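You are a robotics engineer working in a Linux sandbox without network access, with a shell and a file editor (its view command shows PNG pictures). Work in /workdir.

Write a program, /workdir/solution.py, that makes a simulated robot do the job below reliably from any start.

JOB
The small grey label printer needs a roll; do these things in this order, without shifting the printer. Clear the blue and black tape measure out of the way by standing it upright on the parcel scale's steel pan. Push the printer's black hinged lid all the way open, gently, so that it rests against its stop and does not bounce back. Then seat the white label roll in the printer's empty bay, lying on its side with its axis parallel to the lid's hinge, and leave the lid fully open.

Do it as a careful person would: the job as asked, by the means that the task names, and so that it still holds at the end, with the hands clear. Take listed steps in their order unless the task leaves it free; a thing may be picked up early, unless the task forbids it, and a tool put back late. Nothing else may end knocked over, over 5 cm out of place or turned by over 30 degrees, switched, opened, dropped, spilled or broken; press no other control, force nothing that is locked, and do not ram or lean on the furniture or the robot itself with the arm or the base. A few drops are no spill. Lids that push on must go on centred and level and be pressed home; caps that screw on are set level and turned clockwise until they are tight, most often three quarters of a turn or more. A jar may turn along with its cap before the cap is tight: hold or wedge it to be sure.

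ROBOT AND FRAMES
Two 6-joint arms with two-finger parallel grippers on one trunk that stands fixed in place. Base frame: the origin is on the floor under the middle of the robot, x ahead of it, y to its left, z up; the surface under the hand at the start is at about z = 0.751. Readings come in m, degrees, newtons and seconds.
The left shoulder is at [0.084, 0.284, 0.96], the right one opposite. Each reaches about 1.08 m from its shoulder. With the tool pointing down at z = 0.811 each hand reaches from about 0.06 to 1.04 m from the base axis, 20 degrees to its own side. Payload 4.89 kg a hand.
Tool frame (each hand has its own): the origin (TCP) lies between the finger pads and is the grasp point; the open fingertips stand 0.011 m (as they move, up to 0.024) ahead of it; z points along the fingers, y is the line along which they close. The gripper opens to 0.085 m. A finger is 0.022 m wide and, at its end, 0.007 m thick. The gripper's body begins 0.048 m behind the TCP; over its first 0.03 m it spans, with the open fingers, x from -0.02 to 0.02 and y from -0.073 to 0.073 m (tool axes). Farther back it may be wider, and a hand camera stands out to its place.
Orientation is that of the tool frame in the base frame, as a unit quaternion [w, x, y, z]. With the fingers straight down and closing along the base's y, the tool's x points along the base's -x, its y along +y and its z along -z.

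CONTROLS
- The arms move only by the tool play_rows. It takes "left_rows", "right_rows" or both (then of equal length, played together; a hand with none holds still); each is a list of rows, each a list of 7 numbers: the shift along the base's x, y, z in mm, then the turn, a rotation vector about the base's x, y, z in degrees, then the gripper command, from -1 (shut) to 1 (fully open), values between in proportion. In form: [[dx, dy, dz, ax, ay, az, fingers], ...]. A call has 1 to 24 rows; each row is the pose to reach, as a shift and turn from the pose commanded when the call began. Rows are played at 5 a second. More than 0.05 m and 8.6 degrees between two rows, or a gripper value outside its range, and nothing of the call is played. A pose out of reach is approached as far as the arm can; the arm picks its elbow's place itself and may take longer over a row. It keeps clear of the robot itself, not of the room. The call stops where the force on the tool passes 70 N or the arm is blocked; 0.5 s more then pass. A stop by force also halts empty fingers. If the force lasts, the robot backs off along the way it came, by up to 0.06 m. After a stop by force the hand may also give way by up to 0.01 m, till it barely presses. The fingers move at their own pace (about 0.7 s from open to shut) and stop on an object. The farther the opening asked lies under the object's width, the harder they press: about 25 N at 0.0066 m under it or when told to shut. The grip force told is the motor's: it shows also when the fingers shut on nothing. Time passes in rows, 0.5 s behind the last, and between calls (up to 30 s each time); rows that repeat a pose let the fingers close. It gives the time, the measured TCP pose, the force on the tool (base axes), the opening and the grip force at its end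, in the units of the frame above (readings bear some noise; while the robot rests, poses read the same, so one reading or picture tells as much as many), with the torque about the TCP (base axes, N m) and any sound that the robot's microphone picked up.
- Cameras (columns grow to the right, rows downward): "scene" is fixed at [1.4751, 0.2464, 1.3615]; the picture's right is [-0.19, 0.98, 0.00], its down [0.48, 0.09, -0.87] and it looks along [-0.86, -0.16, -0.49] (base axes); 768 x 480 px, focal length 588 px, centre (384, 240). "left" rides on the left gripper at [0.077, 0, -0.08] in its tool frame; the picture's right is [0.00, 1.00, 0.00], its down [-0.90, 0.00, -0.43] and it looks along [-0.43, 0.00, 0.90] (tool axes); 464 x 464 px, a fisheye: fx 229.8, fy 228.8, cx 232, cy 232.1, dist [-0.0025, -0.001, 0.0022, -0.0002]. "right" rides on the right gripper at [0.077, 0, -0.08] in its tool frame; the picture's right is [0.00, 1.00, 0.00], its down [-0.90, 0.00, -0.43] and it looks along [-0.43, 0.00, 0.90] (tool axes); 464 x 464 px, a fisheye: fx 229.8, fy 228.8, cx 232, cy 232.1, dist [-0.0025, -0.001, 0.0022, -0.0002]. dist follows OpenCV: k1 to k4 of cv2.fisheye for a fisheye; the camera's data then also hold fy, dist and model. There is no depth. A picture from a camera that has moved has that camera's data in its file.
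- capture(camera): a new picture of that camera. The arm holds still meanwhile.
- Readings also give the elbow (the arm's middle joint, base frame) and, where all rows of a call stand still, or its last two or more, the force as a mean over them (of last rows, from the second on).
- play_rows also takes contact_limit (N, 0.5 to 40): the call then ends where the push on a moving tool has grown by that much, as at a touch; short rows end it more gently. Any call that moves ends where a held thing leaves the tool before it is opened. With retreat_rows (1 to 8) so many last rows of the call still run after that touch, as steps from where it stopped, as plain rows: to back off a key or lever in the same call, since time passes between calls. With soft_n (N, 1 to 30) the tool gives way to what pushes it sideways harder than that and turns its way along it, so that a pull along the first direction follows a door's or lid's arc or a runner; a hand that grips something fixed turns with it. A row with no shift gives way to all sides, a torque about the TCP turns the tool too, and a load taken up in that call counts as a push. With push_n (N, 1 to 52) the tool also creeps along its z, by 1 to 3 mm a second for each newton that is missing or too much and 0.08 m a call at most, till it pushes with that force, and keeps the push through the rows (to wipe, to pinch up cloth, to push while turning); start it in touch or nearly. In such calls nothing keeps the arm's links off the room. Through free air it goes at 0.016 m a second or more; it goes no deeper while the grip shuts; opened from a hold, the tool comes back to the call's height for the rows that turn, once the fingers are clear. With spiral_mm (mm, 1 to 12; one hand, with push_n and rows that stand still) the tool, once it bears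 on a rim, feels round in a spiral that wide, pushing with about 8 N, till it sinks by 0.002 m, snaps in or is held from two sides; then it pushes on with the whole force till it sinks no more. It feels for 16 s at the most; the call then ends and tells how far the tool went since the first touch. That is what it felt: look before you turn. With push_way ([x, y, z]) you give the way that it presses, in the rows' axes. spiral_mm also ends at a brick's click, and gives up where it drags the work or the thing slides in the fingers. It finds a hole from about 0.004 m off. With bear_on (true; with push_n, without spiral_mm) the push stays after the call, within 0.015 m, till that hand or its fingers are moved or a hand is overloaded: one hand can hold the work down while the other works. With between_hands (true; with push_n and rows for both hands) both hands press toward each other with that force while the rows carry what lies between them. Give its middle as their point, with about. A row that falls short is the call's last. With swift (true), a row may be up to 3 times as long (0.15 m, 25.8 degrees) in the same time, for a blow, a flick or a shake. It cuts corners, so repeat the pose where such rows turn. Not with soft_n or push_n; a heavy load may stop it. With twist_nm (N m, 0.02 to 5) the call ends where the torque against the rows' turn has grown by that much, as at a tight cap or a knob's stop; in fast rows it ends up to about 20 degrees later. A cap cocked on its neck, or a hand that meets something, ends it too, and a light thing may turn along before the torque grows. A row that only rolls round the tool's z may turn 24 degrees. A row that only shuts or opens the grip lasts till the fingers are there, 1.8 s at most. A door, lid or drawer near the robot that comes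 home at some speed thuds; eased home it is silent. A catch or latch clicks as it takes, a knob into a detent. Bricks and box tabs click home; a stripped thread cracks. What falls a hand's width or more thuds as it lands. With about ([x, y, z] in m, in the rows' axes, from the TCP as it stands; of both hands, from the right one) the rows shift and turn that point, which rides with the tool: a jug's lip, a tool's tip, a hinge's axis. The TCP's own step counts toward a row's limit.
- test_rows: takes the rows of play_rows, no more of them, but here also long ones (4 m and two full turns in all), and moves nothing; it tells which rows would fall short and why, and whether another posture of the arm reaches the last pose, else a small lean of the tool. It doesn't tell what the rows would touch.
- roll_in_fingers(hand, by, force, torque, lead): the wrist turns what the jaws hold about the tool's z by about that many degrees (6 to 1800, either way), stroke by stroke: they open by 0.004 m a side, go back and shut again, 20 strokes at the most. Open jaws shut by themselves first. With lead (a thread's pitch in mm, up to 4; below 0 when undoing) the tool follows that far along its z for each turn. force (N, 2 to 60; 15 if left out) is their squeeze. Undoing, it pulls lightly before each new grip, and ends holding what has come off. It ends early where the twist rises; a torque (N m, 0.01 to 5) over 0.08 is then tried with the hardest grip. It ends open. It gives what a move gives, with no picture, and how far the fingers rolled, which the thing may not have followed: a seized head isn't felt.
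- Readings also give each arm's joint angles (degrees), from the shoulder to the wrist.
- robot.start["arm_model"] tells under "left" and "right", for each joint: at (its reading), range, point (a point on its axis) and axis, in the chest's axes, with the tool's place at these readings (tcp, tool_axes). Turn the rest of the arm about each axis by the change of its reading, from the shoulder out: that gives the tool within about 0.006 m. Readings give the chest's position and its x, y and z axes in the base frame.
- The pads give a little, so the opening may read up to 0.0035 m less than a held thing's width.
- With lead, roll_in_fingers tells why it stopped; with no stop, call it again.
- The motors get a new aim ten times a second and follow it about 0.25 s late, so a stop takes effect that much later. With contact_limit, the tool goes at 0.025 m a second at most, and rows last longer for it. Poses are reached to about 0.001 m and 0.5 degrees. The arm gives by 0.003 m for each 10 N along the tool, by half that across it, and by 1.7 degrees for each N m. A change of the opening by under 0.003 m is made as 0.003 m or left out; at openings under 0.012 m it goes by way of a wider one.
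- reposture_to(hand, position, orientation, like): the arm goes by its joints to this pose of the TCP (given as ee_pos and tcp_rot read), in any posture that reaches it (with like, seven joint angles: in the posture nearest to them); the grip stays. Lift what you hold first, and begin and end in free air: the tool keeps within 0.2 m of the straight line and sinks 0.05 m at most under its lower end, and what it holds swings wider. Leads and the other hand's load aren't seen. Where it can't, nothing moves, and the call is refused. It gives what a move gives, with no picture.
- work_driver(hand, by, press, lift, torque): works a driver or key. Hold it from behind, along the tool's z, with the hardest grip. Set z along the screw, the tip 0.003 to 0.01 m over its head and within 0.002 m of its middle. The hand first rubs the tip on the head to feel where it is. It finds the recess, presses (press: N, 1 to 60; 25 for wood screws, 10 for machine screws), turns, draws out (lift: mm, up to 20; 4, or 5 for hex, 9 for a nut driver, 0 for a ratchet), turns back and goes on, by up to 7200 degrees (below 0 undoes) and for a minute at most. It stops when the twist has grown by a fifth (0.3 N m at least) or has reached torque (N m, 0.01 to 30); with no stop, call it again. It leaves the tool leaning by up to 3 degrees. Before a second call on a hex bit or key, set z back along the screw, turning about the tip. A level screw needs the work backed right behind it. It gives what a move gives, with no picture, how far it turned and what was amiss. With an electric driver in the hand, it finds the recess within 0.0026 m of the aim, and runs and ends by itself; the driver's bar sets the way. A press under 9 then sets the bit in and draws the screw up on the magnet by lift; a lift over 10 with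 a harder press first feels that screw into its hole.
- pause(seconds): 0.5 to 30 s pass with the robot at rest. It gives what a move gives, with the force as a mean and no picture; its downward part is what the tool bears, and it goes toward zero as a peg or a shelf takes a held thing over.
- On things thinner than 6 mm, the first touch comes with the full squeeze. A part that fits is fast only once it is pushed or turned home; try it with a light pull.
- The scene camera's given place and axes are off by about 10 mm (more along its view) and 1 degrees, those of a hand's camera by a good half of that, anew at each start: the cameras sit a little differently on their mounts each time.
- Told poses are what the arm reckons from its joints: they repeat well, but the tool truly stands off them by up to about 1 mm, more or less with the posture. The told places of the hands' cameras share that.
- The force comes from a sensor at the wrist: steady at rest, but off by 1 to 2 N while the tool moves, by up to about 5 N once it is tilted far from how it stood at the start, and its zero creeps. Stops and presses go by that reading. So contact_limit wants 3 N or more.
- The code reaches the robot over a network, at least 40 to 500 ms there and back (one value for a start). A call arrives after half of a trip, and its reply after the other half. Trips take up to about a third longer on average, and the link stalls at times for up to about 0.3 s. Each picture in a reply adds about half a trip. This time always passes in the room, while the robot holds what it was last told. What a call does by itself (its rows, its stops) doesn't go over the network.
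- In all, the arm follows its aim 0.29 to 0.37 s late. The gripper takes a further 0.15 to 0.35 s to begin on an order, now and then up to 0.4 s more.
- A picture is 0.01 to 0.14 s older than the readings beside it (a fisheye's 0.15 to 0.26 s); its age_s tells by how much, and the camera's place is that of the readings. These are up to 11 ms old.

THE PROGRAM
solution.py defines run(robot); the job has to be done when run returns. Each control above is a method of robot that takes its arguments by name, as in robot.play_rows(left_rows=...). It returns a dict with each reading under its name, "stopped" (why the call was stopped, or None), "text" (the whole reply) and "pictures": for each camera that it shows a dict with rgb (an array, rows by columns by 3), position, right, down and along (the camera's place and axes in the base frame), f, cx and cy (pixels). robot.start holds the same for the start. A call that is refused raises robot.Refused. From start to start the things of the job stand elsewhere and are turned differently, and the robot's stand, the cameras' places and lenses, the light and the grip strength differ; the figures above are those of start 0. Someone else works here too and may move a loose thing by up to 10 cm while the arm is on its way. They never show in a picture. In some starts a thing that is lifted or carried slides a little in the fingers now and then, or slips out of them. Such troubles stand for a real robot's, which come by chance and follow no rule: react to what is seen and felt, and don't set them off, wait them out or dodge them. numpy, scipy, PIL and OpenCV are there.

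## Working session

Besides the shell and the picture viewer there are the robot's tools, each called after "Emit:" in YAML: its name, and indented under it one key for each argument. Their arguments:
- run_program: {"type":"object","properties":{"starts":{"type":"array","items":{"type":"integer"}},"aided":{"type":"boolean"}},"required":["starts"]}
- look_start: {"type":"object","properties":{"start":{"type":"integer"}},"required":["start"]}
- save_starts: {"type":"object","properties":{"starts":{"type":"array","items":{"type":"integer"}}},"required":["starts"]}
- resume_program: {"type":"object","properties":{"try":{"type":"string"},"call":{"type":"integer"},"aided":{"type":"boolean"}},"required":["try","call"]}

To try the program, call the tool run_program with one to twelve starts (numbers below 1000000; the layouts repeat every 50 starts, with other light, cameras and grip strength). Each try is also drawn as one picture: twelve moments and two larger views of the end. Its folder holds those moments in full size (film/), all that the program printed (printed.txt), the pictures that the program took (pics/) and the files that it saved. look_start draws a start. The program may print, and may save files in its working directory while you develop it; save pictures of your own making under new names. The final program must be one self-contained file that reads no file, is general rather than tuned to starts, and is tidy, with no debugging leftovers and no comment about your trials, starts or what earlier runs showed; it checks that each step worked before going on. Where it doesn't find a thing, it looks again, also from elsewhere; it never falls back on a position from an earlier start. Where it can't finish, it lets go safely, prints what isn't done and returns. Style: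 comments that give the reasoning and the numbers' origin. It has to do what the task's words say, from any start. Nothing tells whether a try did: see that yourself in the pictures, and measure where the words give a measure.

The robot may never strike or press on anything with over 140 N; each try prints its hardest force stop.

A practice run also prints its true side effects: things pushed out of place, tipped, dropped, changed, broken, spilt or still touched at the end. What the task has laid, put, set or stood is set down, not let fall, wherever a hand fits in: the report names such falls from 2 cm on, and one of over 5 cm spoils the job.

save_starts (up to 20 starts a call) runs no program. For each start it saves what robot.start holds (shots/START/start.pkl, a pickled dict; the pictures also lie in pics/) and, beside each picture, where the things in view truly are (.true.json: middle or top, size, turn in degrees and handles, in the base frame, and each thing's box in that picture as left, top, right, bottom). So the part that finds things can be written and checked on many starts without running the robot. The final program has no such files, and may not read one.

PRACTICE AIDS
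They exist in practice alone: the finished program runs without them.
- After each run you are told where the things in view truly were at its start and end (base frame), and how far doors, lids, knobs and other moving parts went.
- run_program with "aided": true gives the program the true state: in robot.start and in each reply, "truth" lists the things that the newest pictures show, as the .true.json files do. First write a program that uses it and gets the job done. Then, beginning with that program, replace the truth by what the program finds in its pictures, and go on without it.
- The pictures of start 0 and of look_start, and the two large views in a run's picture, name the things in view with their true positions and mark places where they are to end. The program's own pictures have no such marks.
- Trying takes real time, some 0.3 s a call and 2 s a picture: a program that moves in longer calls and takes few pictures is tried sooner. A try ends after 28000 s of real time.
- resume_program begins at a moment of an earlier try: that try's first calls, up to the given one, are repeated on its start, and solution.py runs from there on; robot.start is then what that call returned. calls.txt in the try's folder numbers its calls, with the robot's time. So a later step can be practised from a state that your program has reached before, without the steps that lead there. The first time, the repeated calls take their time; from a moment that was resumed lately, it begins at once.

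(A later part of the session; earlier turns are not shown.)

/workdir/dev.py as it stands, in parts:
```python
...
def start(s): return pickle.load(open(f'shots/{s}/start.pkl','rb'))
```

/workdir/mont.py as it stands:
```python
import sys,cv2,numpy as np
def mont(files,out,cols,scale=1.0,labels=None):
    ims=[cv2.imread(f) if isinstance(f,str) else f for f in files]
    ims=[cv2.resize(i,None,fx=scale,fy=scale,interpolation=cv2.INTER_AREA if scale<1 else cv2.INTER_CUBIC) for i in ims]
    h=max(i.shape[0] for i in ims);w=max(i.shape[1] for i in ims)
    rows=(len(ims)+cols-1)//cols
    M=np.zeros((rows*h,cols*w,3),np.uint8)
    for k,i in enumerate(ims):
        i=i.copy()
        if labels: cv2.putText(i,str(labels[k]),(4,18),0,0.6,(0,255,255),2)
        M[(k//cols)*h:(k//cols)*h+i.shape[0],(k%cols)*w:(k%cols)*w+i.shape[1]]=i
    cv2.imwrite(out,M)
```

View /workdir/v/a.png

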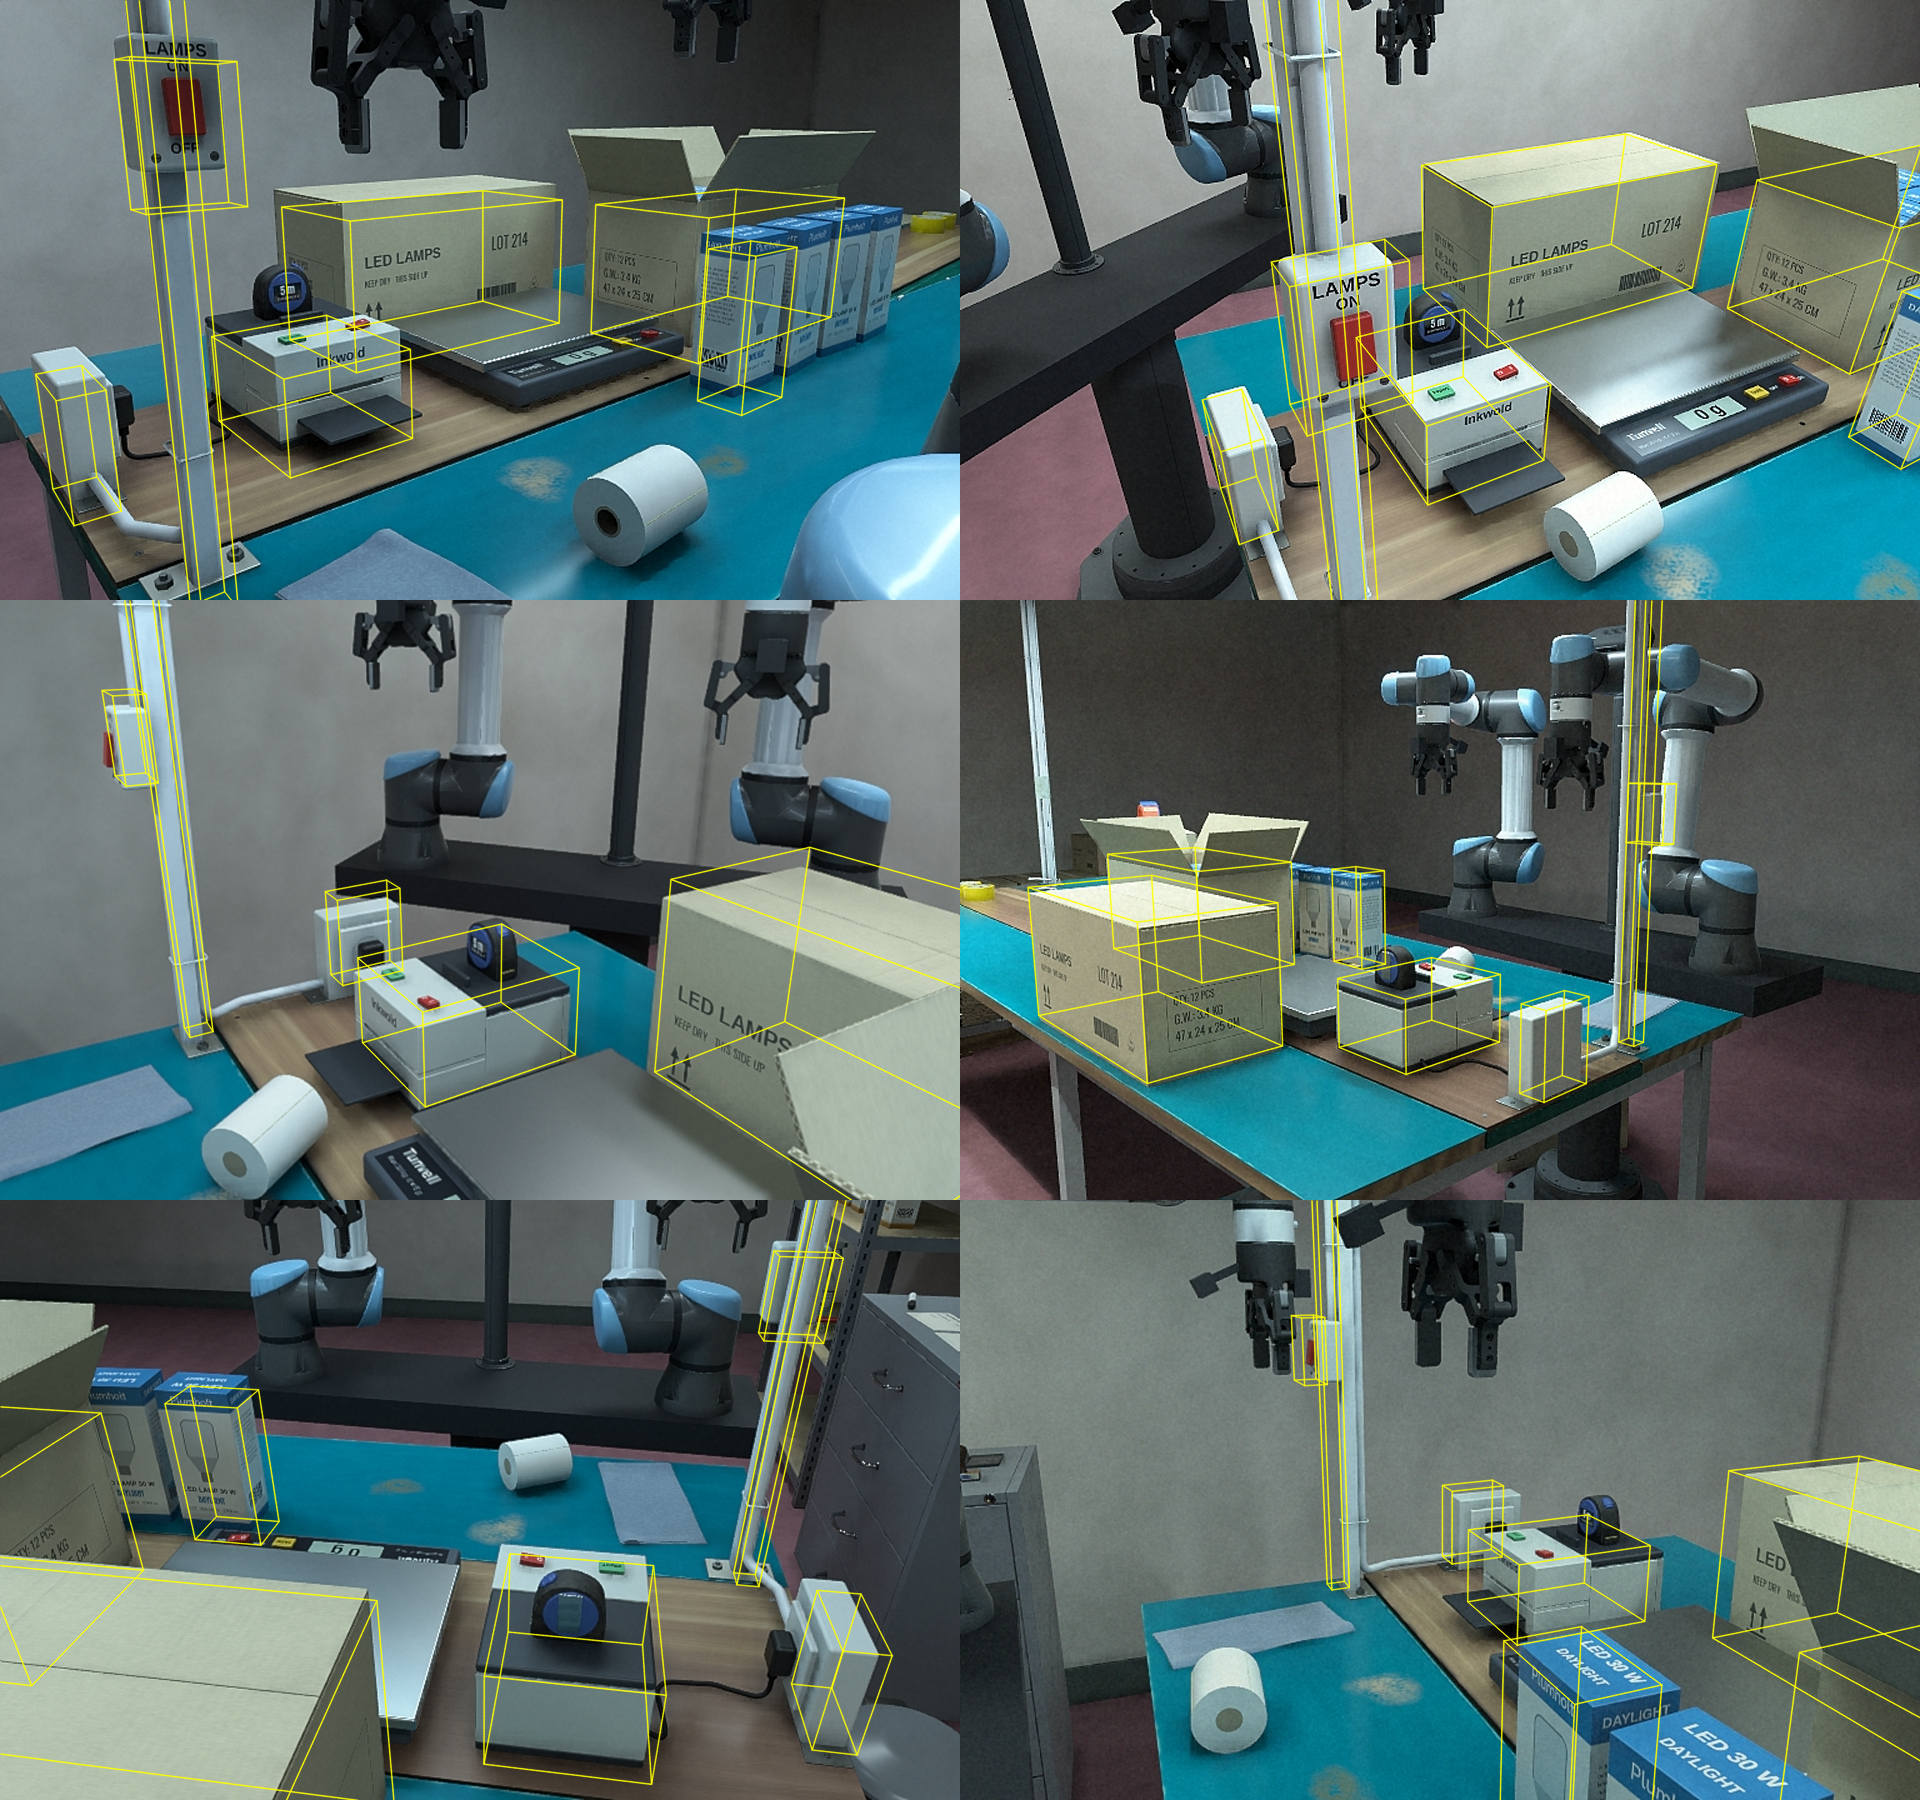

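```bash
cd /workdir; mkdir -p src; cat > src/a_geom.py <<'E'
import itertools

import cv2
import numpy as np
from scipy import ndimage, optimize
from scipy.spatial.transform import Rotation

X, Y, Z = np.eye(3)


# ---------------------------------------------------------------- geometry

def unit(v):
    return v / np.maximum(np.linalg.norm(v, axis=-1, keepdims=True), 1e-12)


def pose(rot=np.eye(3), at=(0, 0, 0)):
    out = np.eye(4)
    out[:3, :3], out[:3, 3] = rot, at
    return out


def shift(by):
    return pose(at=by)


def turn(axis, degrees):
    return pose(Rotation.from_rotvec(np.radians(degrees) * np.asarray(axis, float)).as_matrix())


def apply(frame, points):
    return np.asarray(points, float) @ frame[:3, :3].T + frame[:3, 3]


def inverse(frame):
    return np.linalg.inv(frame)


def turn_between(a, b):
    """Rotation vector (degrees, base axes) that takes pose a's attitude to pose b's."""
    return Rotation.from_matrix(b[:3, :3] @ a[:3, :3].T).as_rotvec(degrees=True)


def line(a, b, step=0.04, step_turn=7.0):
    """Poses on the straight way from a (left out) to b."""
    by, rot = b[:3, 3] - a[:3, 3], turn_between(a, b)
    n = int(max(np.linalg.norm(by) / step, np.linalg.norm(rot) / step_turn)) + 1
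    return [pose((turn(rot, k / n) @ a)[:3, :3], a[:3, 3] + by * k / n) for k in range(1, n + 1)]


def box_gap(points, frame, box):
    """Distance of points from a box (x0, x1, y0, y1, z0, z1) in that frame; below 0 inside."""
    local = (points - frame[:3, 3]) @ frame[:3, :3]
    out = np.maximum(np.array(box[0::2]) - local, local - np.array(box[1::2]))
    return np.linalg.norm(np.maximum(out, 0), axis=-1) + np.minimum(out.max(-1), 0)

E
cat > src/c_arm.py <<'E'

# ---------------------------------------------------------------- the arm's shape and reach

# Balls (x, y, z, radius; tool frame) that cover the gripper, its camera and the last wrist link.
HAND_BALLS = np.array(
    [(0, s * 0.046, z, 0.013) for s in (-1, 1) for z in (0.0, -0.018)]
    + [(0, y, z, 0.024) for y in (-0.052, 0.052) for z in (-0.045, -0.075)]
    + [(0, 0, -0.07, 0.03), (0.087, 0, -0.097, 0.03)]
    + [(0, 0, z, 0.043) for z in (-0.11, -0.15, -0.19, -0.23, -0.26)])


class Arm:
    """Closed-form kinematics of one arm, in the elbow-up posture that it starts in.

    Three parallel joints swing in an upright plane that the first joint aims; the wrist stands
    out sideways from that plane. All lengths and signs are read from the robot's arm model.
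    """

    def __init__(self, start, side):
        model = start["arm_model"][side]
        used = [0, 1, 3, 4, 5, 6]  # the third entry is a dummy joint
        point = np.array(model["point"])[used] + start["chest position"]
        axis = np.array(model["axis"])[used]
        across = axis[1]
        self.limits = np.array(model["range"])[used]
        self.base = point[0]
        self.sense = np.sign(axis[0, 2])  # the two arms are mirror images
        self.out = (point - self.base) @ across
        flat = point - np.outer(self.out, across)
        self.upper, self.fore = np.linalg.norm(np.diff(flat[1:4], axis=0), axis=1)
        self.wrist = np.linalg.norm(point[5] - point[4])
        tool_z = -self.sense * -axis[5]
        self.hand = (np.array(model["tcp"]) + start["chest position"] - point[4]) @ tool_z
        self.wrist = abs((point[5] - point[4]) @ axis[4])

    def _plane(self, tcp, tool_z):
        """Heading of the arm's plane, its normal, and the direction of the middle wrist link."""
        centre = tcp - self.hand * tool_z - self.base
        span = np.maximum(np.hypot(centre[:, 0], centre[:, 1]), abs(self.out[4]) + 1e-6)
        heading = np.arctan2(centre[:, 1], centre[:, 0]) - np.arcsin(self.out[4] / span)
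        across = np.stack([-np.sin(heading), np.cos(heading), 0 * heading], -1)
        return centre, heading, across, unit(np.cross(tool_z, across))

    def solve(self, poses):
        """For tool poses: joint angles, degrees left to the nearest limit, and covering balls."""
        poses = np.asarray(poses).reshape(-1, 4, 4)
        tool_x, tool_y, tool_z, tcp = (poses[:, :3, k] for k in range(4))
        centre, heading, across, link = self._plane(tcp, tool_z)
        ahead = np.cross(across, Z)
        inner = centre - self.wrist * link
        r, h = (inner * ahead).sum(-1), inner[:, 2]
        cos_elbow = (r * r + h * h - self.upper ** 2 - self.fore ** 2) / (2 * self.upper * self.fore)
        bend = np.arccos(np.clip(cos_elbow, -1, 1))
        lean = np.arctan2(r, h) - np.arctan2(self.fore * np.sin(bend), self.upper + self.fore * np.cos(bend))
        q = np.degrees(np.stack([
            self.sense * heading, lean, bend,
            lean + bend + np.arctan2(link[:, 2], (link * ahead).sum(-1)),
            np.arccos(np.clip(self.sense * (tool_z * across).sum(-1), -1, 1)),
            self.sense * np.arctan2((tool_y * link).sum(-1), -(tool_x * link).sum(-1))], -1))
        spare = np.minimum(q - self.limits[:, 0], self.limits[:, 1] - q).min(-1)
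        # The wrist is singular where the tool lies along the plane's normal: keep 20 degrees off.
        spare = np.minimum(spare, np.minimum(q[:, 4], 180 - q[:, 4]) - 20)
        spare = np.where(np.hypot(centre[:, 0], centre[:, 1]) > 0.22, spare, -90)

        elbow = self.base + self.upper * (np.sin(lean)[:, None] * ahead + np.cos(lean)[:, None] * Z)
        wrist2 = self.base + inner
        wrist1 = wrist2 + (self.out[3] - self.out[4]) * across
        outward = -np.sign(self.out[4]) * across
        balls = [(self.base + t * (elbow - self.base) + self.out[1] * across, 0.062) for t in np.linspace(0, 1, 7)]
        balls += [(elbow + t * (wrist1 - elbow), 0.06 if t < 0.2 else 0.041) for t in np.linspace(0, 1, 14)]
        balls += [(wrist1 + 0.02 * outward, 0.045), ((wrist1 + wrist2) / 2, 0.042), (wrist2 - 0.02 * link, 0.045),
                  (wrist2 + 0.04 * link, 0.042)]
        hand = np.einsum("nij,kj->nki", poses[:, :3, :3], HAND_BALLS[:, :3]) + tcp[:, None]
        centres = np.concatenate([hand, np.stack([c for c, _ in balls], 1)], 1)
        return q, spare, centres, np.r_[HAND_BALLS[:, 3], [radius for _, radius in balls]]

    def sweep(self, a, b, step=0.04):
        """Poses from a to b: the TCP goes straight and the last joint never passes its end stop."""
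        rolls = self.solve([a, b])[0][:, 5] * self.sense
        t = np.linspace(0, 1, 121)[:, None]
        tcp = a[:3, 3] + t * (b[:3, 3] - a[:3, 3])
        tool_z = unit(a[:3, 2] + t * (b[:3, 2] - a[:3, 2]))
        way = self.rolled(tcp, tool_z, rolls[0] + t[:, 0] * (rolls[1] - rolls[0]))
        turns = Rotation.from_matrix(way[1:, :3, :3] @ way[:-1, :3, :3].transpose(0, 2, 1)).magnitude()
        effort = np.cumsum(np.maximum(np.degrees(turns) / 6.0, np.linalg.norm(np.diff(tcp, axis=0), axis=1) / step))
        marks = np.linspace(0, effort[-1], int(effort[-1]) + 2)[1:-1]
        return list(way[np.searchsorted(effort, marks) + 1]) + [b]

    def rolled(self, tcp, tool_z, roll):
        """Tool poses from their places, directions and last joint angles."""
        link = self._plane(tcp, tool_z)[3]
        roll = np.radians(roll)[:, None]
        tool_x = -np.cos(roll) * link - np.sin(roll) * np.cross(tool_z, link)
        out = np.tile(np.eye(4), (len(tcp), 1, 1))
        out[:, :3] = np.stack([tool_x, np.cross(tool_z, tool_x), tool_z, tcp], -1)
        return out

E
cat > t2.py <<'E'
exec(open('src/a_geom.py').read()+open('src/c_arm.py').read())
from dev import *
for s in (0,5,13):
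  st=start(s)
  for side in ('left','right'):
    a=Arm(st,side); w=st[side+'_tcp_rot']
    T=pose(Rotation.from_quat(w,scalar_first=True).as_matrix(),st[side+'_ee_pos'])
    q=a.solve(T)[0]
    print(side,q,st[side+'_joint angles'],a.upper,a.fore,a.wrist,a.hand,a.out)
    print(np.abs(a.rolled(T[None,:3,3],T[None,:3,2],q[:,5]*a.sense)[0]-T).max())
    m=st['arm_model'][side]
    dq=np.array([10,20,0,-15,25,-20,70.]); M=np.eye(4)
    for p,ax,d in zip(m['point'],m['axis'],dq): M=M@shift(p)@turn(ax,d)@shift(-np.array(p))
    T2=shift(st['chest position'])@M@shift(-np.array(st['chest position']))@T
    print(a.solve(T2)[0]-q)
E
python3 t2.py
python3 -c "
from dev import *
ims=[cv2.imread('shots/4/pics/000_scene.png')[0:190,100:380],cv2.imread('shots/30/pics/000_scene.png')[0:200,150:430],cv2.imread('shots/13/pics/000_scene.png')[200:400,290:570],cv2.imread('shots/21/pics/000_scene.png')[260:460,20:300],cv2.imread('shots/39/pics/000_scene.png')[290:480,80:360],cv2.imread('shots/1/pics/000_scene.png')[280:480,80:360]]
mont(ims,'v/a.png',2,3)"
```

```text
left [[ -9.9986 -17.7351 100.5822  82.9599  89.9801  -9.9986]] [-10.0, -17.7, 0.0, 100.5, 82.9, 90.0, -10.0] 0.4250011822938569 0.3920329194334884 0.09999933999999996 0.24201553 [ 0.    -0.138 -0.007 -0.007 -0.134 -0.134]
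2.220446049250313e-16
[[ 10.0439  20.0169 -14.9976  25.0302 -19.9274  70.0615]]
right [[15.3552  5.928  80.5233 86.4513 90.     15.4698]] [15.4, 5.9, 0.0, 80.5, 86.5, 90.0, 15.5] 0.42496138125601457 0.3920188004966676 0.10002214999999999 0.24205355 [0.    0.138 0.007 0.007 0.134 0.134]
2.220446049250313e-16
[[  9.9984  20.001  -15.0034  25.0133 -20.0315  69.9942]]
left [[10.0853  1.0908 79.0947 80.2056 89.8872 10.0853]] [10.1, 1.1, 0.0, 79.1, 80.2, 90.0, 10.1] 0.42497887911696747 0.3920471630122374 0.10000689999999998 0.24206532 [ 0.     -0.138  -0.007  -0.007  -0.134  -0.1341]
1.1102230246251565e-16
[[ 10.0263  19.9432 -14.8665  25.1477 -19.9785  70.0462]]
right [[12.0153  2.742  79.5385 82.2805 90.     12.0153]] [12.0, 2.7, 0.0, 79.5, 82.3, 90.0, 12.0] 0.4249903027582447 0.3919565506178322 0.10001176000000005 0.24205263999999999 [0.     0.138  0.007  0.0071 0.134  0.1339]
0.0
[[  9.9938  20.0329 -15.055   24.9805 -19.9587  70.0038]]
left [[11.9551  2.3281 83.8664 86.1945 90.     11.9551]] [11.9, 2.3, 0.0, 83.9, 86.2, 90.0, 11.9] 0.42505095699153284 0.3919229132693566 0.09996034999999995 0.24211184999999977 [ 0.    -0.138 -0.007 -0.007 -0.134 -0.134]
0.0
[[  9.9942  20.0179 -15.0379  24.9838 -20.0069  69.9923]]
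right [[ 7.2638 -2.2564 87.0496 84.6795 89.9854  7.3784]] [7.3, -2.2, 0.0, 87.1, 84.7, 90.0, 7.3] 0.4250263102694794 0.39195312219145756 0.10002510000000003 0.24206890999999997 [0.     0.138  0.007  0.007  0.134  0.1339]
3.3306690738754696e-16
[[ 10.0143  19.9892 -14.9622  25.065  -20.0269  70.0149]]
```

View /workdir/v/a.png

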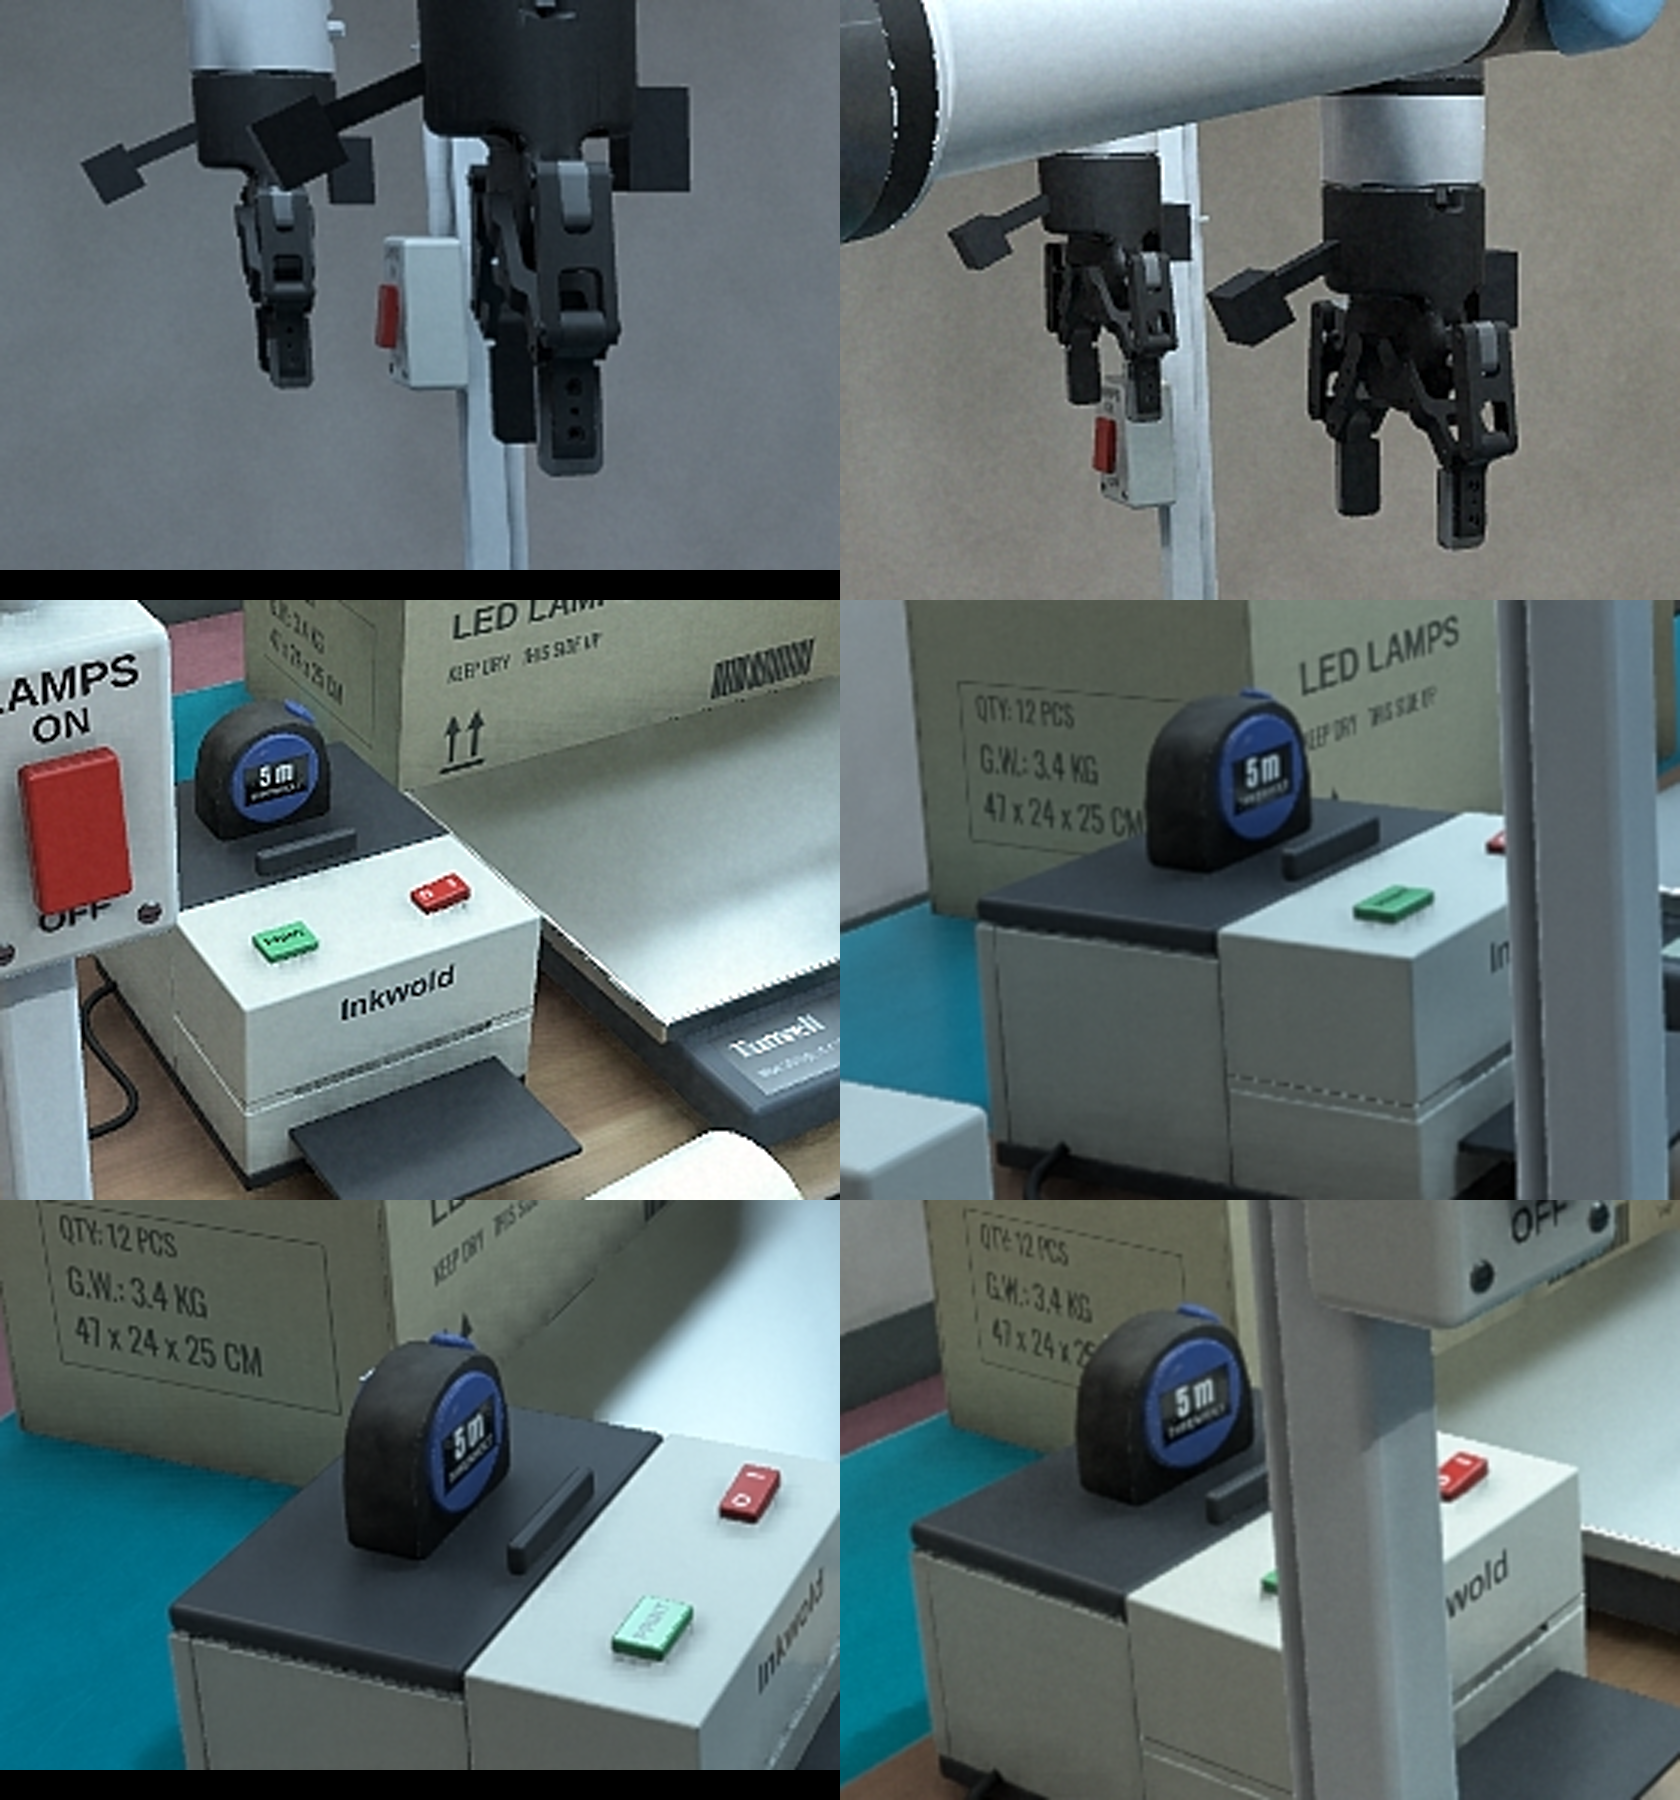

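```bash
cd /workdir; python3 - <<'E'
s=open('src/c_arm.py').read()
s=s.replace("""        self.wrist = np.linalg.norm(point[5] - point[4])
        tool_z = -self.sense * -axis[5]
        self.hand = (np.array(model["tcp"]) + start["chest position"] - point[4]) @ tool_z
        self.wrist = abs((point[5] - point[4]) @ axis[4])
""","""        self.wrist = abs((point[5] - point[4]) @ axis[4])
        self.hand = abs((np.array(model["tcp"]) + start["chest position"] - point[4]) @ axis[5])
""").replace("(0.087, 0, -0.097, 0.03)]","(0.085, 0, -0.095, 0.026), (-0.04, 0, -0.105, 0.034)]")
open('src/c_arm.py','w').write(s)
E
cat > src/d_move.py <<'E'

# ---------------------------------------------------------------- moving

OPEN, SHUT = 1.0, -1.0
JAW = 0.085  # full opening


class Failed(Exception):
    """A step that cannot be finished."""


def jaws(width):
    """Gripper command for that opening."""
    return float(np.clip(2 * width / JAW - 1, SHUT, OPEN))


class Hand:
    """One arm with its gripper and camera. The room tells what it has to keep clear of."""

    def __init__(self, robot, side, room):
        self.robot, self.side, self.room = robot, side, room
        self.arm = Arm(robot.start, side)
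        self.other = None
        self.grip = OPEN
        self.load = np.zeros((0, 4))  # balls round what it carries, tool frame
        self.read(robot.start)
        self.aim = self.pose

    def read(self, reply):
        side = self.side
        rot = Rotation.from_quat(np.roll(reply[side + "_tcp_rot"], -1)).as_matrix()
        self.pose = pose(rot, reply[side + "_ee_pos"])
        self.force = np.array(reply[side + "_force"])
        self.torque = np.array(reply[side + "_ft_torque"])
        self.gap = reply[side + "_finger_gap"]
        self.reply = reply

    def play(self, poses, grip=None, **options):
        """Goes through these poses; returns why it was stopped, or None."""
        self.grip = self.grip if grip is None else grip
        for first in range(0, len(poses), 24):
            part = poses[first:first + 24]
            rows = [[*(1000 * (p[:3, 3] - self.aim[:3, 3])), *turn_between(self.aim, p), self.grip] for p in part]
            reply = self.robot.play_rows(**{self.side + "_rows": np.round(rows, 3).tolist()}, **options)
            self.read(reply)
            self.aim = self.pose if reply["stopped"] or "soft_n" in options else part[-1]
            if reply["stopped"]:
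                return reply["stopped"]
        return None

    def set_grip(self, grip):
        self.play([self.aim] * 4, grip)

    def feel(self):
        """The force at rest, which is much steadier than that read in motion."""
        self.read(self.robot.pause(seconds=0.5))
        return self.force

    def picture(self):
        return self.robot.capture(camera=self.side)["pictures"][self.side]

    def room_left(self, poses, touching=()):
        """For each pose, the least distance to anything in the room; below 0 also when out of reach.

        The fingers and their load may come near the things named in touching.
        """
        poses = np.asarray(poses).reshape(-1, 4, 4)
        _, spare, centres, radii = self.arm.solve(poses)
        load = np.einsum("nij,kj->nki", poses[:, :3, :3], self.load[:, :3]) + poses[:, None, :3, 3]
        centres, radii = np.concatenate([load, centres], 1), np.r_[self.load[:, 3], radii]
        gap = (spare - 4) * 0.002  # a degree of joint travel counts like 2 mm of room
        for name, frame, box in self.room.obstacles():
            skip = len(self.load) + 9 if name in touching else 0
            gap = np.minimum(gap, (box_gap(centres[:, skip:], frame, box) - radii[skip:]).min(1))
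        _, _, others, other_radii = self.other.arm.solve(self.other.pose)
        apart = np.linalg.norm(centres[:, ::2, None] - others[0, ::2], axis=-1) - radii[::2, None] - other_radii[::2]
        return np.minimum(gap, apart.min((1, 2)) - 0.03)

    def route(self, goal, start=None, step=0.04):
        """A clear way to the goal, or None. Two via poses are bent away from what is in the way."""
        start = self.aim if start is None else start
        needed = min(0.02, *(self.room_left([start, goal]) - 0.004))
        rolls = self.arm.solve([start, goal])[0][:, 5] * self.arm.sense
        t = np.array([[0.25], [0.75]])
        plain = np.c_[start[:3, 3] + t * (goal - start)[:3, 3], start[:3, 2] + t * (goal - start)[:3, 2],
                      rolls[0] + t * (rolls[1] - rolls[0])]

        def rate(vias):
            stops = [start, *self.arm.rolled(vias[:, :3], unit(vias[:, 3:6]), vias[:, 6]), goal]
            way = [p for a, b in zip(stops, stops[1:]) for p in self.arm.sweep(a, b, step)]
            left = self.room_left(way)
            return len(way) * step + 10 * np.maximum(0.04 - left, 0).sum() + 100 * max(needed - left.min(), 0), way, left.min()

        vias, best = plain, rate(plain)
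        spread = np.array([0.08, 0.08, 0.08, 0.2, 0.2, 0.0, 25.0])
        dice = np.random.default_rng(0)
        for attempt in range(600):
            if best[2] > 0.035 or (attempt > 120 and best[2] >= needed):
                break
            trial = vias + dice.normal(size=vias.shape) * spread * dice.uniform(0.2, 1.2) * (dice.random(vias.shape) < 0.5)
            rated = rate(trial)
            if rated[0] < best[0]:
                vias, best = trial, rated
        return best[1] if best[2] >= needed else None

    def travel(self, goal, grip=None, step=0.04):
        way = self.route(goal, step=step)
        if way is None:
            raise Failed("the %s arm finds no clear way" % self.side)
        return self.play(way, grip)

E
cat > src/x_common.py <<'E'

np.set_printoptions(precision=4,suppress=True,linewidth=200)
FIX=[('post',(-0.405,-0.345,0.22,0.26,-0.12,1.5)),('post',(-0.445,-0.39,0.20,0.275,0.22,0.33)),('carton',(0.06,0.30,-0.635,-0.165,-0.118,0.133)),
 ('carton',(-0.34,0.03,-1.15,-0.56,-0.115,0.235)),('boxes',(-0.45,-0.36,-1.1,-0.484,-0.118,0.11)),('printer',(-0.215,0.005,-0.085,0.085,-0.115,0.014)),('socket',(-0.175,-0.065,0.215,0.31,-0.115,0.02)),('bench',(-0.78,0.42,-2,0.33,-0.2,-0.115))]
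class Room:
    extra=[]
    def obstacles(self): return [(n,self.F,b) for n,b in FIX+self.extra]
LM={'tape measure':(-0.060,0),'bench lamp switch':(-0.4355,0.238),'print button':(-0.175,0.045),'printer switch':(-0.175,-0.045),'short carton flap':(-0.155,-0.596),'cleaning rag':(-0.56,0.121),'printer lid':(-0.0615,0)}
def true_frame(things):
    T={t['name']:t for t in things}; a=[(0,0),(-0.1115,0)]; b=[T['printer lid']['pivot'][:2],T['printer lid']['handles'][0][:2]]
    for k,v in LM.items():
        if k in T: a.append(v); b.append(T[k]['centre'][:2])
    a=np.array(a);b=np.array(b); A=(a-a.mean(0))@[1,1j];B=(b-b.mean(0))@[1,1j]
    y=np.angle((B*A.conj()).sum()); F=np.eye(4); F[:2,:2]=[[np.cos(y),-np.sin(y)],[np.sin(y),np.cos(y)]]
    F[:2,3]=b.mean(0)-F[:2,:2]@a.mean(0); F[2,3]=T['printer lid']['pivot'][2]
    return F
DOWN=turn(Y,180)
CAM=pose(np.array([[0,1,0],[-0.902,0,-0.4317],[-0.4317,0,0.902]]).T,(0.077,0,-0.08))
def setup(robot,F=None):
    room=Room(); tr=robot.start.get('truth'); 
    room.F=true_frame(tr['things'] if isinstance(tr,dict) else tr) if F is None else F
    L,R=Hand(robot,'left',room),Hand(robot,'right',room); L.other=R;R.other=L
    return room,L,R
def rep(h,tag=''):
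    P=inverse(h.room.F)@h.pose
    print(tag,'t',h.reply['time_s'],'stop',h.reply['stopped'],'pos',P[:3,3],'err',(h.pose-h.aim)[:3,3],turn_between(h.aim,h.pose).round(2),'F',h.force@h.room.F[:3,:3],'T',h.torque,'gap',h.gap,h.reply[h.side+'_finger_force'])
def lid(robot,cam='scene'):
    r=robot.capture(camera=cam); tr=r['truth']; tr=tr['things'] if isinstance(tr,dict) else tr
    print('    ',[(t['name'],t.get('now'),t.get('pivot',t.get('centre')),t.get('yaw')) for t in tr if t['name'] in('printer lid','tape measure','label roll')])
E
cat > src/x1.py <<'E'
def run(robot):
    room,L,R=setup(robot); F=room.F; print(F.tolist())
    h=L
    print(R.travel(pose(DOWN[:3,:3],(0.42,-0.45,1.22)))); print(R.reply['text'], list(R.reply['pictures']))
    room.extra=[('tape',(-0.08,-0.04,-0.04,0.04,0,0.075))]
    for p,rx,ry,rz in [((-0.16,-0.12,0.22),15,-10,0),((-0.13,-0.02,0.13),20,-10,0),((-0.06,0,0.15),20,0,90)]:
        G=F@shift(p)@turn(X,rx)@turn(Y,ry)@turn(Z,rz)@DOWN
        print(h.room_left(G)); h.travel(G); rep(h); h.picture()
    G=F@shift((-0.06,0,0.052))@turn(X,20)@turn(Z,90)@DOWN
    print(h.room_left(G,('tape','printer')))
    h.play(line(h.aim,G,0.02),jaws(0.06)); rep(h); lid(robot); h.picture()
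    h.set_grip(SHUT); rep(h,'shut'); h.picture()
    h.play(line(h.aim,shift((0,0,0.04))@G,0.01)); h.feel(); rep(h,'lifted'); h.picture()
    room.extra=[]
    G2=F@shift((-0.08,-0.24,0.04))@inverse(F)@G
    h.play(line(h.aim,G2,0.03)); rep(h); h.picture()
    h.play(line(h.aim,shift((0,0,-0.09))@G2,0.02)); h.feel(); rep(h)
    h.play(line(h.aim,shift((0,0,-0.11))@G2,0.002),contact_limit=3); rep(h); print(h.reply['text']); h.feel(); rep(h)
    h.set_grip(jaws(0.06)); rep(h)
    h.play(line(h.aim,shift((0,0,0.05))@G2,0.02)); rep(h); lid(robot); h.picture()
    for p,rx,ry,rz in [((-0.10,0.03,0.09),20,0,90),((-0.10,0.0,0.09),20,0,0)]:
        G=F@shift(p)@turn(X,rx)@turn(Y,ry)@turn(Z,rz)@DOWN
        print(h.room_left(G)); h.travel(G,OPEN); rep(h); h.picture()
    G=F@shift((-0.1115,0,0.05))@DOWN
    print(h.room_left([G,G@turn(Y,-20),G@turn(Y,20)],('printer',)))
E
cat src/a_geom.py src/c_arm.py src/d_move.py src/x_common.py src/x1.py > solution.py
cat > t3.py <<'E'
exec(open('solution.py').read())
import dev,time
class Rb: pass
for s in range(40):
    r=Rb(); r.start=dev.start(s); room,L,R=setup(r,dev.true_frame(s)); F=room.F
    R.pose=pose(DOWN[:3,:3],(0.42,-0.45,1.22))
    print(s,L.room_left(L.pose),'rib',L.room_left([F@shift((-0.1115,0,0.03))@turn(X,a)@turn(Y,b)@DOWN for a,b in[(0,0),(0,-20),(0,-45),(10,0)]],('printer',)),'bay',L.room_left([F@shift((-0.062,0,-0.0))@turn(X,a)@turn(Y,b)@DOWN for a,b in[(0,0),(0,-15),(10,0),(10,-15),(10,-25)]],('printer',)))
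E
python3 t3.py
```

```text
0 [0.0396] rib [-0.007  -0.0037  0.005   0.013 ] bay [-0.0252 -0.0096 -0.0108  0.0112  0.0094]
1 [0.0935] rib [0.0091 0.0085 0.0071 0.031 ] bay [-0.0128  0.0037  0.0032  0.0237  0.0094]
2 [0.0568] rib [-0.0087 -0.007   0.0019  0.0105] bay [-0.0302 -0.0133 -0.0155  0.0063  0.0094]
3 [0.0199] rib [-0.0053 -0.0013  0.007   0.0151] bay [-0.0221 -0.007  -0.0077  0.0145  0.0094]
4 [0.0363] rib [-0.0424 -0.0369 -0.0208 -0.023 ] bay [-0.0251 -0.0415 -0.0157 -0.0235 -0.0164]
5 [0.0634] rib [-0.0167 -0.0087 -0.0003  0.0052] bay [-0.012  -0.0163 -0.012   0.0063  0.0092]
6 [0.0504] rib [0.0006 0.0027 0.0071 0.0211] bay [-0.0182 -0.0024 -0.0027  0.018   0.0094]
7 [0.0413] rib [-0.0126 -0.0167 -0.0076  0.006 ] bay [-0.0423 -0.0237 -0.0316 -0.0076 -0.0021]
8 [-0.0013] rib [-0.0065 -0.0103 -0.0028  0.0139] bay [-0.0344 -0.0163 -0.0234 -0.0001  0.0044]
9 [0.0752] rib [0.0099 0.0104 0.0071 0.0314] bay [-0.01    0.0059  0.0064  0.0262  0.0094]
10 [0.0172] rib [-0.0178 -0.0109 -0.0007  0.0032] bay [-0.0297 -0.0167 -0.012   0.0037  0.0078]
11 [0.069] rib [-0.0138 -0.0131 -0.0032  0.0046] bay [-0.0382 -0.0198 -0.0237 -0.0013  0.0044]
12 [0.0496] rib [0.0078 0.012  0.0071 0.0312] bay [-0.0026  0.0083  0.0119  0.0287  0.0094]
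13 [0.132] rib [ 0.0008 -0.012  -0.012   0.0068] bay [ 0.0019 -0.0002  0.0083  0.0104  0.0042]
14 [0.0096] rib [-0.0155 -0.0192 -0.009   0.0021] bay [-0.0468 -0.0271 -0.0345 -0.0105 -0.0045]
15 [0.0327] rib [-0.0101 -0.0118 -0.0025  0.0081] bay [-0.0383 -0.0184 -0.0227 -0.0005  0.0053]
16 [0.0182] rib [-0.0132 -0.0095  0.0001  0.0063] bay [-0.0318 -0.0162 -0.0183  0.0049  0.0092]
17 [0.0082] rib [-0.0024 -0.006   0.0008  0.0186] bay [-0.0281 -0.011  -0.0164  0.0058  0.0094]
18 [0.0234] rib [-0.0221 -0.0146 -0.0031  0.    ] bay [-0.033  -0.0214 -0.024   0.0005  0.0056]
19 [0.132] rib [ 0.0079 -0.012  -0.012   0.0139] bay [ 0.0095  0.0066  0.0159  0.017  -0.012 ]
20 [0.0688] rib [-0.0187 -0.0162 -0.0057 -0.0002] bay [-0.0401 -0.0235 -0.0274 -0.0037  0.0013]
21 [0.0344] rib [0.0152 0.015  0.0071 0.0379] bay [-0.0041  0.0111  0.0111  0.0287  0.0094]
22 [0.0535] rib [0.0123 0.0126 0.0071 0.0343] bay [-0.0076  0.0082  0.0085  0.0284  0.0094]
23 [0.079] rib [-0.0117 -0.0057  0.0039  0.0098] bay [-0.0255 -0.0117 -0.0127  0.0103  0.0094]
24 [0.059] rib [-0.018  -0.0192 -0.0085 -0.0012] bay [-0.0462 -0.027  -0.0326 -0.0093 -0.0031]
25 [0.0888] rib [-0.0105 -0.0045  0.0041  0.0107] bay [-0.0234 -0.0102 -0.0113  0.0111  0.0094]
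26 [0.0836] rib [0.0099 0.0131 0.0071 0.0323] bay [-0.0043  0.0097  0.0113  0.0287  0.0094]
27 [0.0407] rib [-0.0235 -0.0216 -0.0105 -0.0061] bay [-0.0462 -0.0296 -0.0353 -0.0108 -0.0056]
28 [0.0258] rib [-0.0066 -0.0089 -0.0004  0.0125] bay [-0.0343 -0.015  -0.0195  0.0026  0.008 ]
29 [0.0778] rib [-0.0033  0.0025  0.0071  0.0205] bay [-0.012  -0.0031 -0.012   0.0224  0.0094]
30 [0.0491] rib [-0.0132 -0.0068  0.0025  0.008 ] bay [-0.0258 -0.0127 -0.0144  0.0085  0.0094]
31 [0.0137] rib [-0.0183 -0.0201 -0.0093 -0.0019] bay [-0.0478 -0.0281 -0.0342 -0.0108 -0.0044]
32 [0.0146] rib [0.0034 0.0083 0.0071 0.0266] bay [-0.0069  0.004   0.0069  0.0268  0.0094]
33 [-0.0011] rib [0.003  0.0079 0.0071 0.0248] bay [-0.0106  0.0036  0.004   0.0248  0.0094]
34 [0.0146] rib [-0.0287 -0.0206 -0.0072 -0.0072] bay [-0.0382 -0.0269 -0.012  -0.007  -0.0016]
35 [0.0788] rib [-0.0003  0.005   0.0071  0.0128] bay [-0.012  -0.0001 -0.012   0.0255  0.0094]
36 [0.0518] rib [-0.0011  0.0008  0.0071  0.0191] bay [-0.0206 -0.0045 -0.0053  0.0156  0.0094]
37 [0.0181] rib [-0.0191 -0.0119 -0.0012  0.0032] bay [-0.0317 -0.0187 -0.0205  0.0038  0.0079]
38 [0.0255] rib [-0.0021  0.0022  0.0071  0.0188] bay [-0.018  -0.0031 -0.0034  0.0185  0.0094]
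39 [0.0612] rib [0.0181 0.0195 0.0071 0.0412] bay [0.0043 0.017  0.0204 0.0287 0.0094]
```

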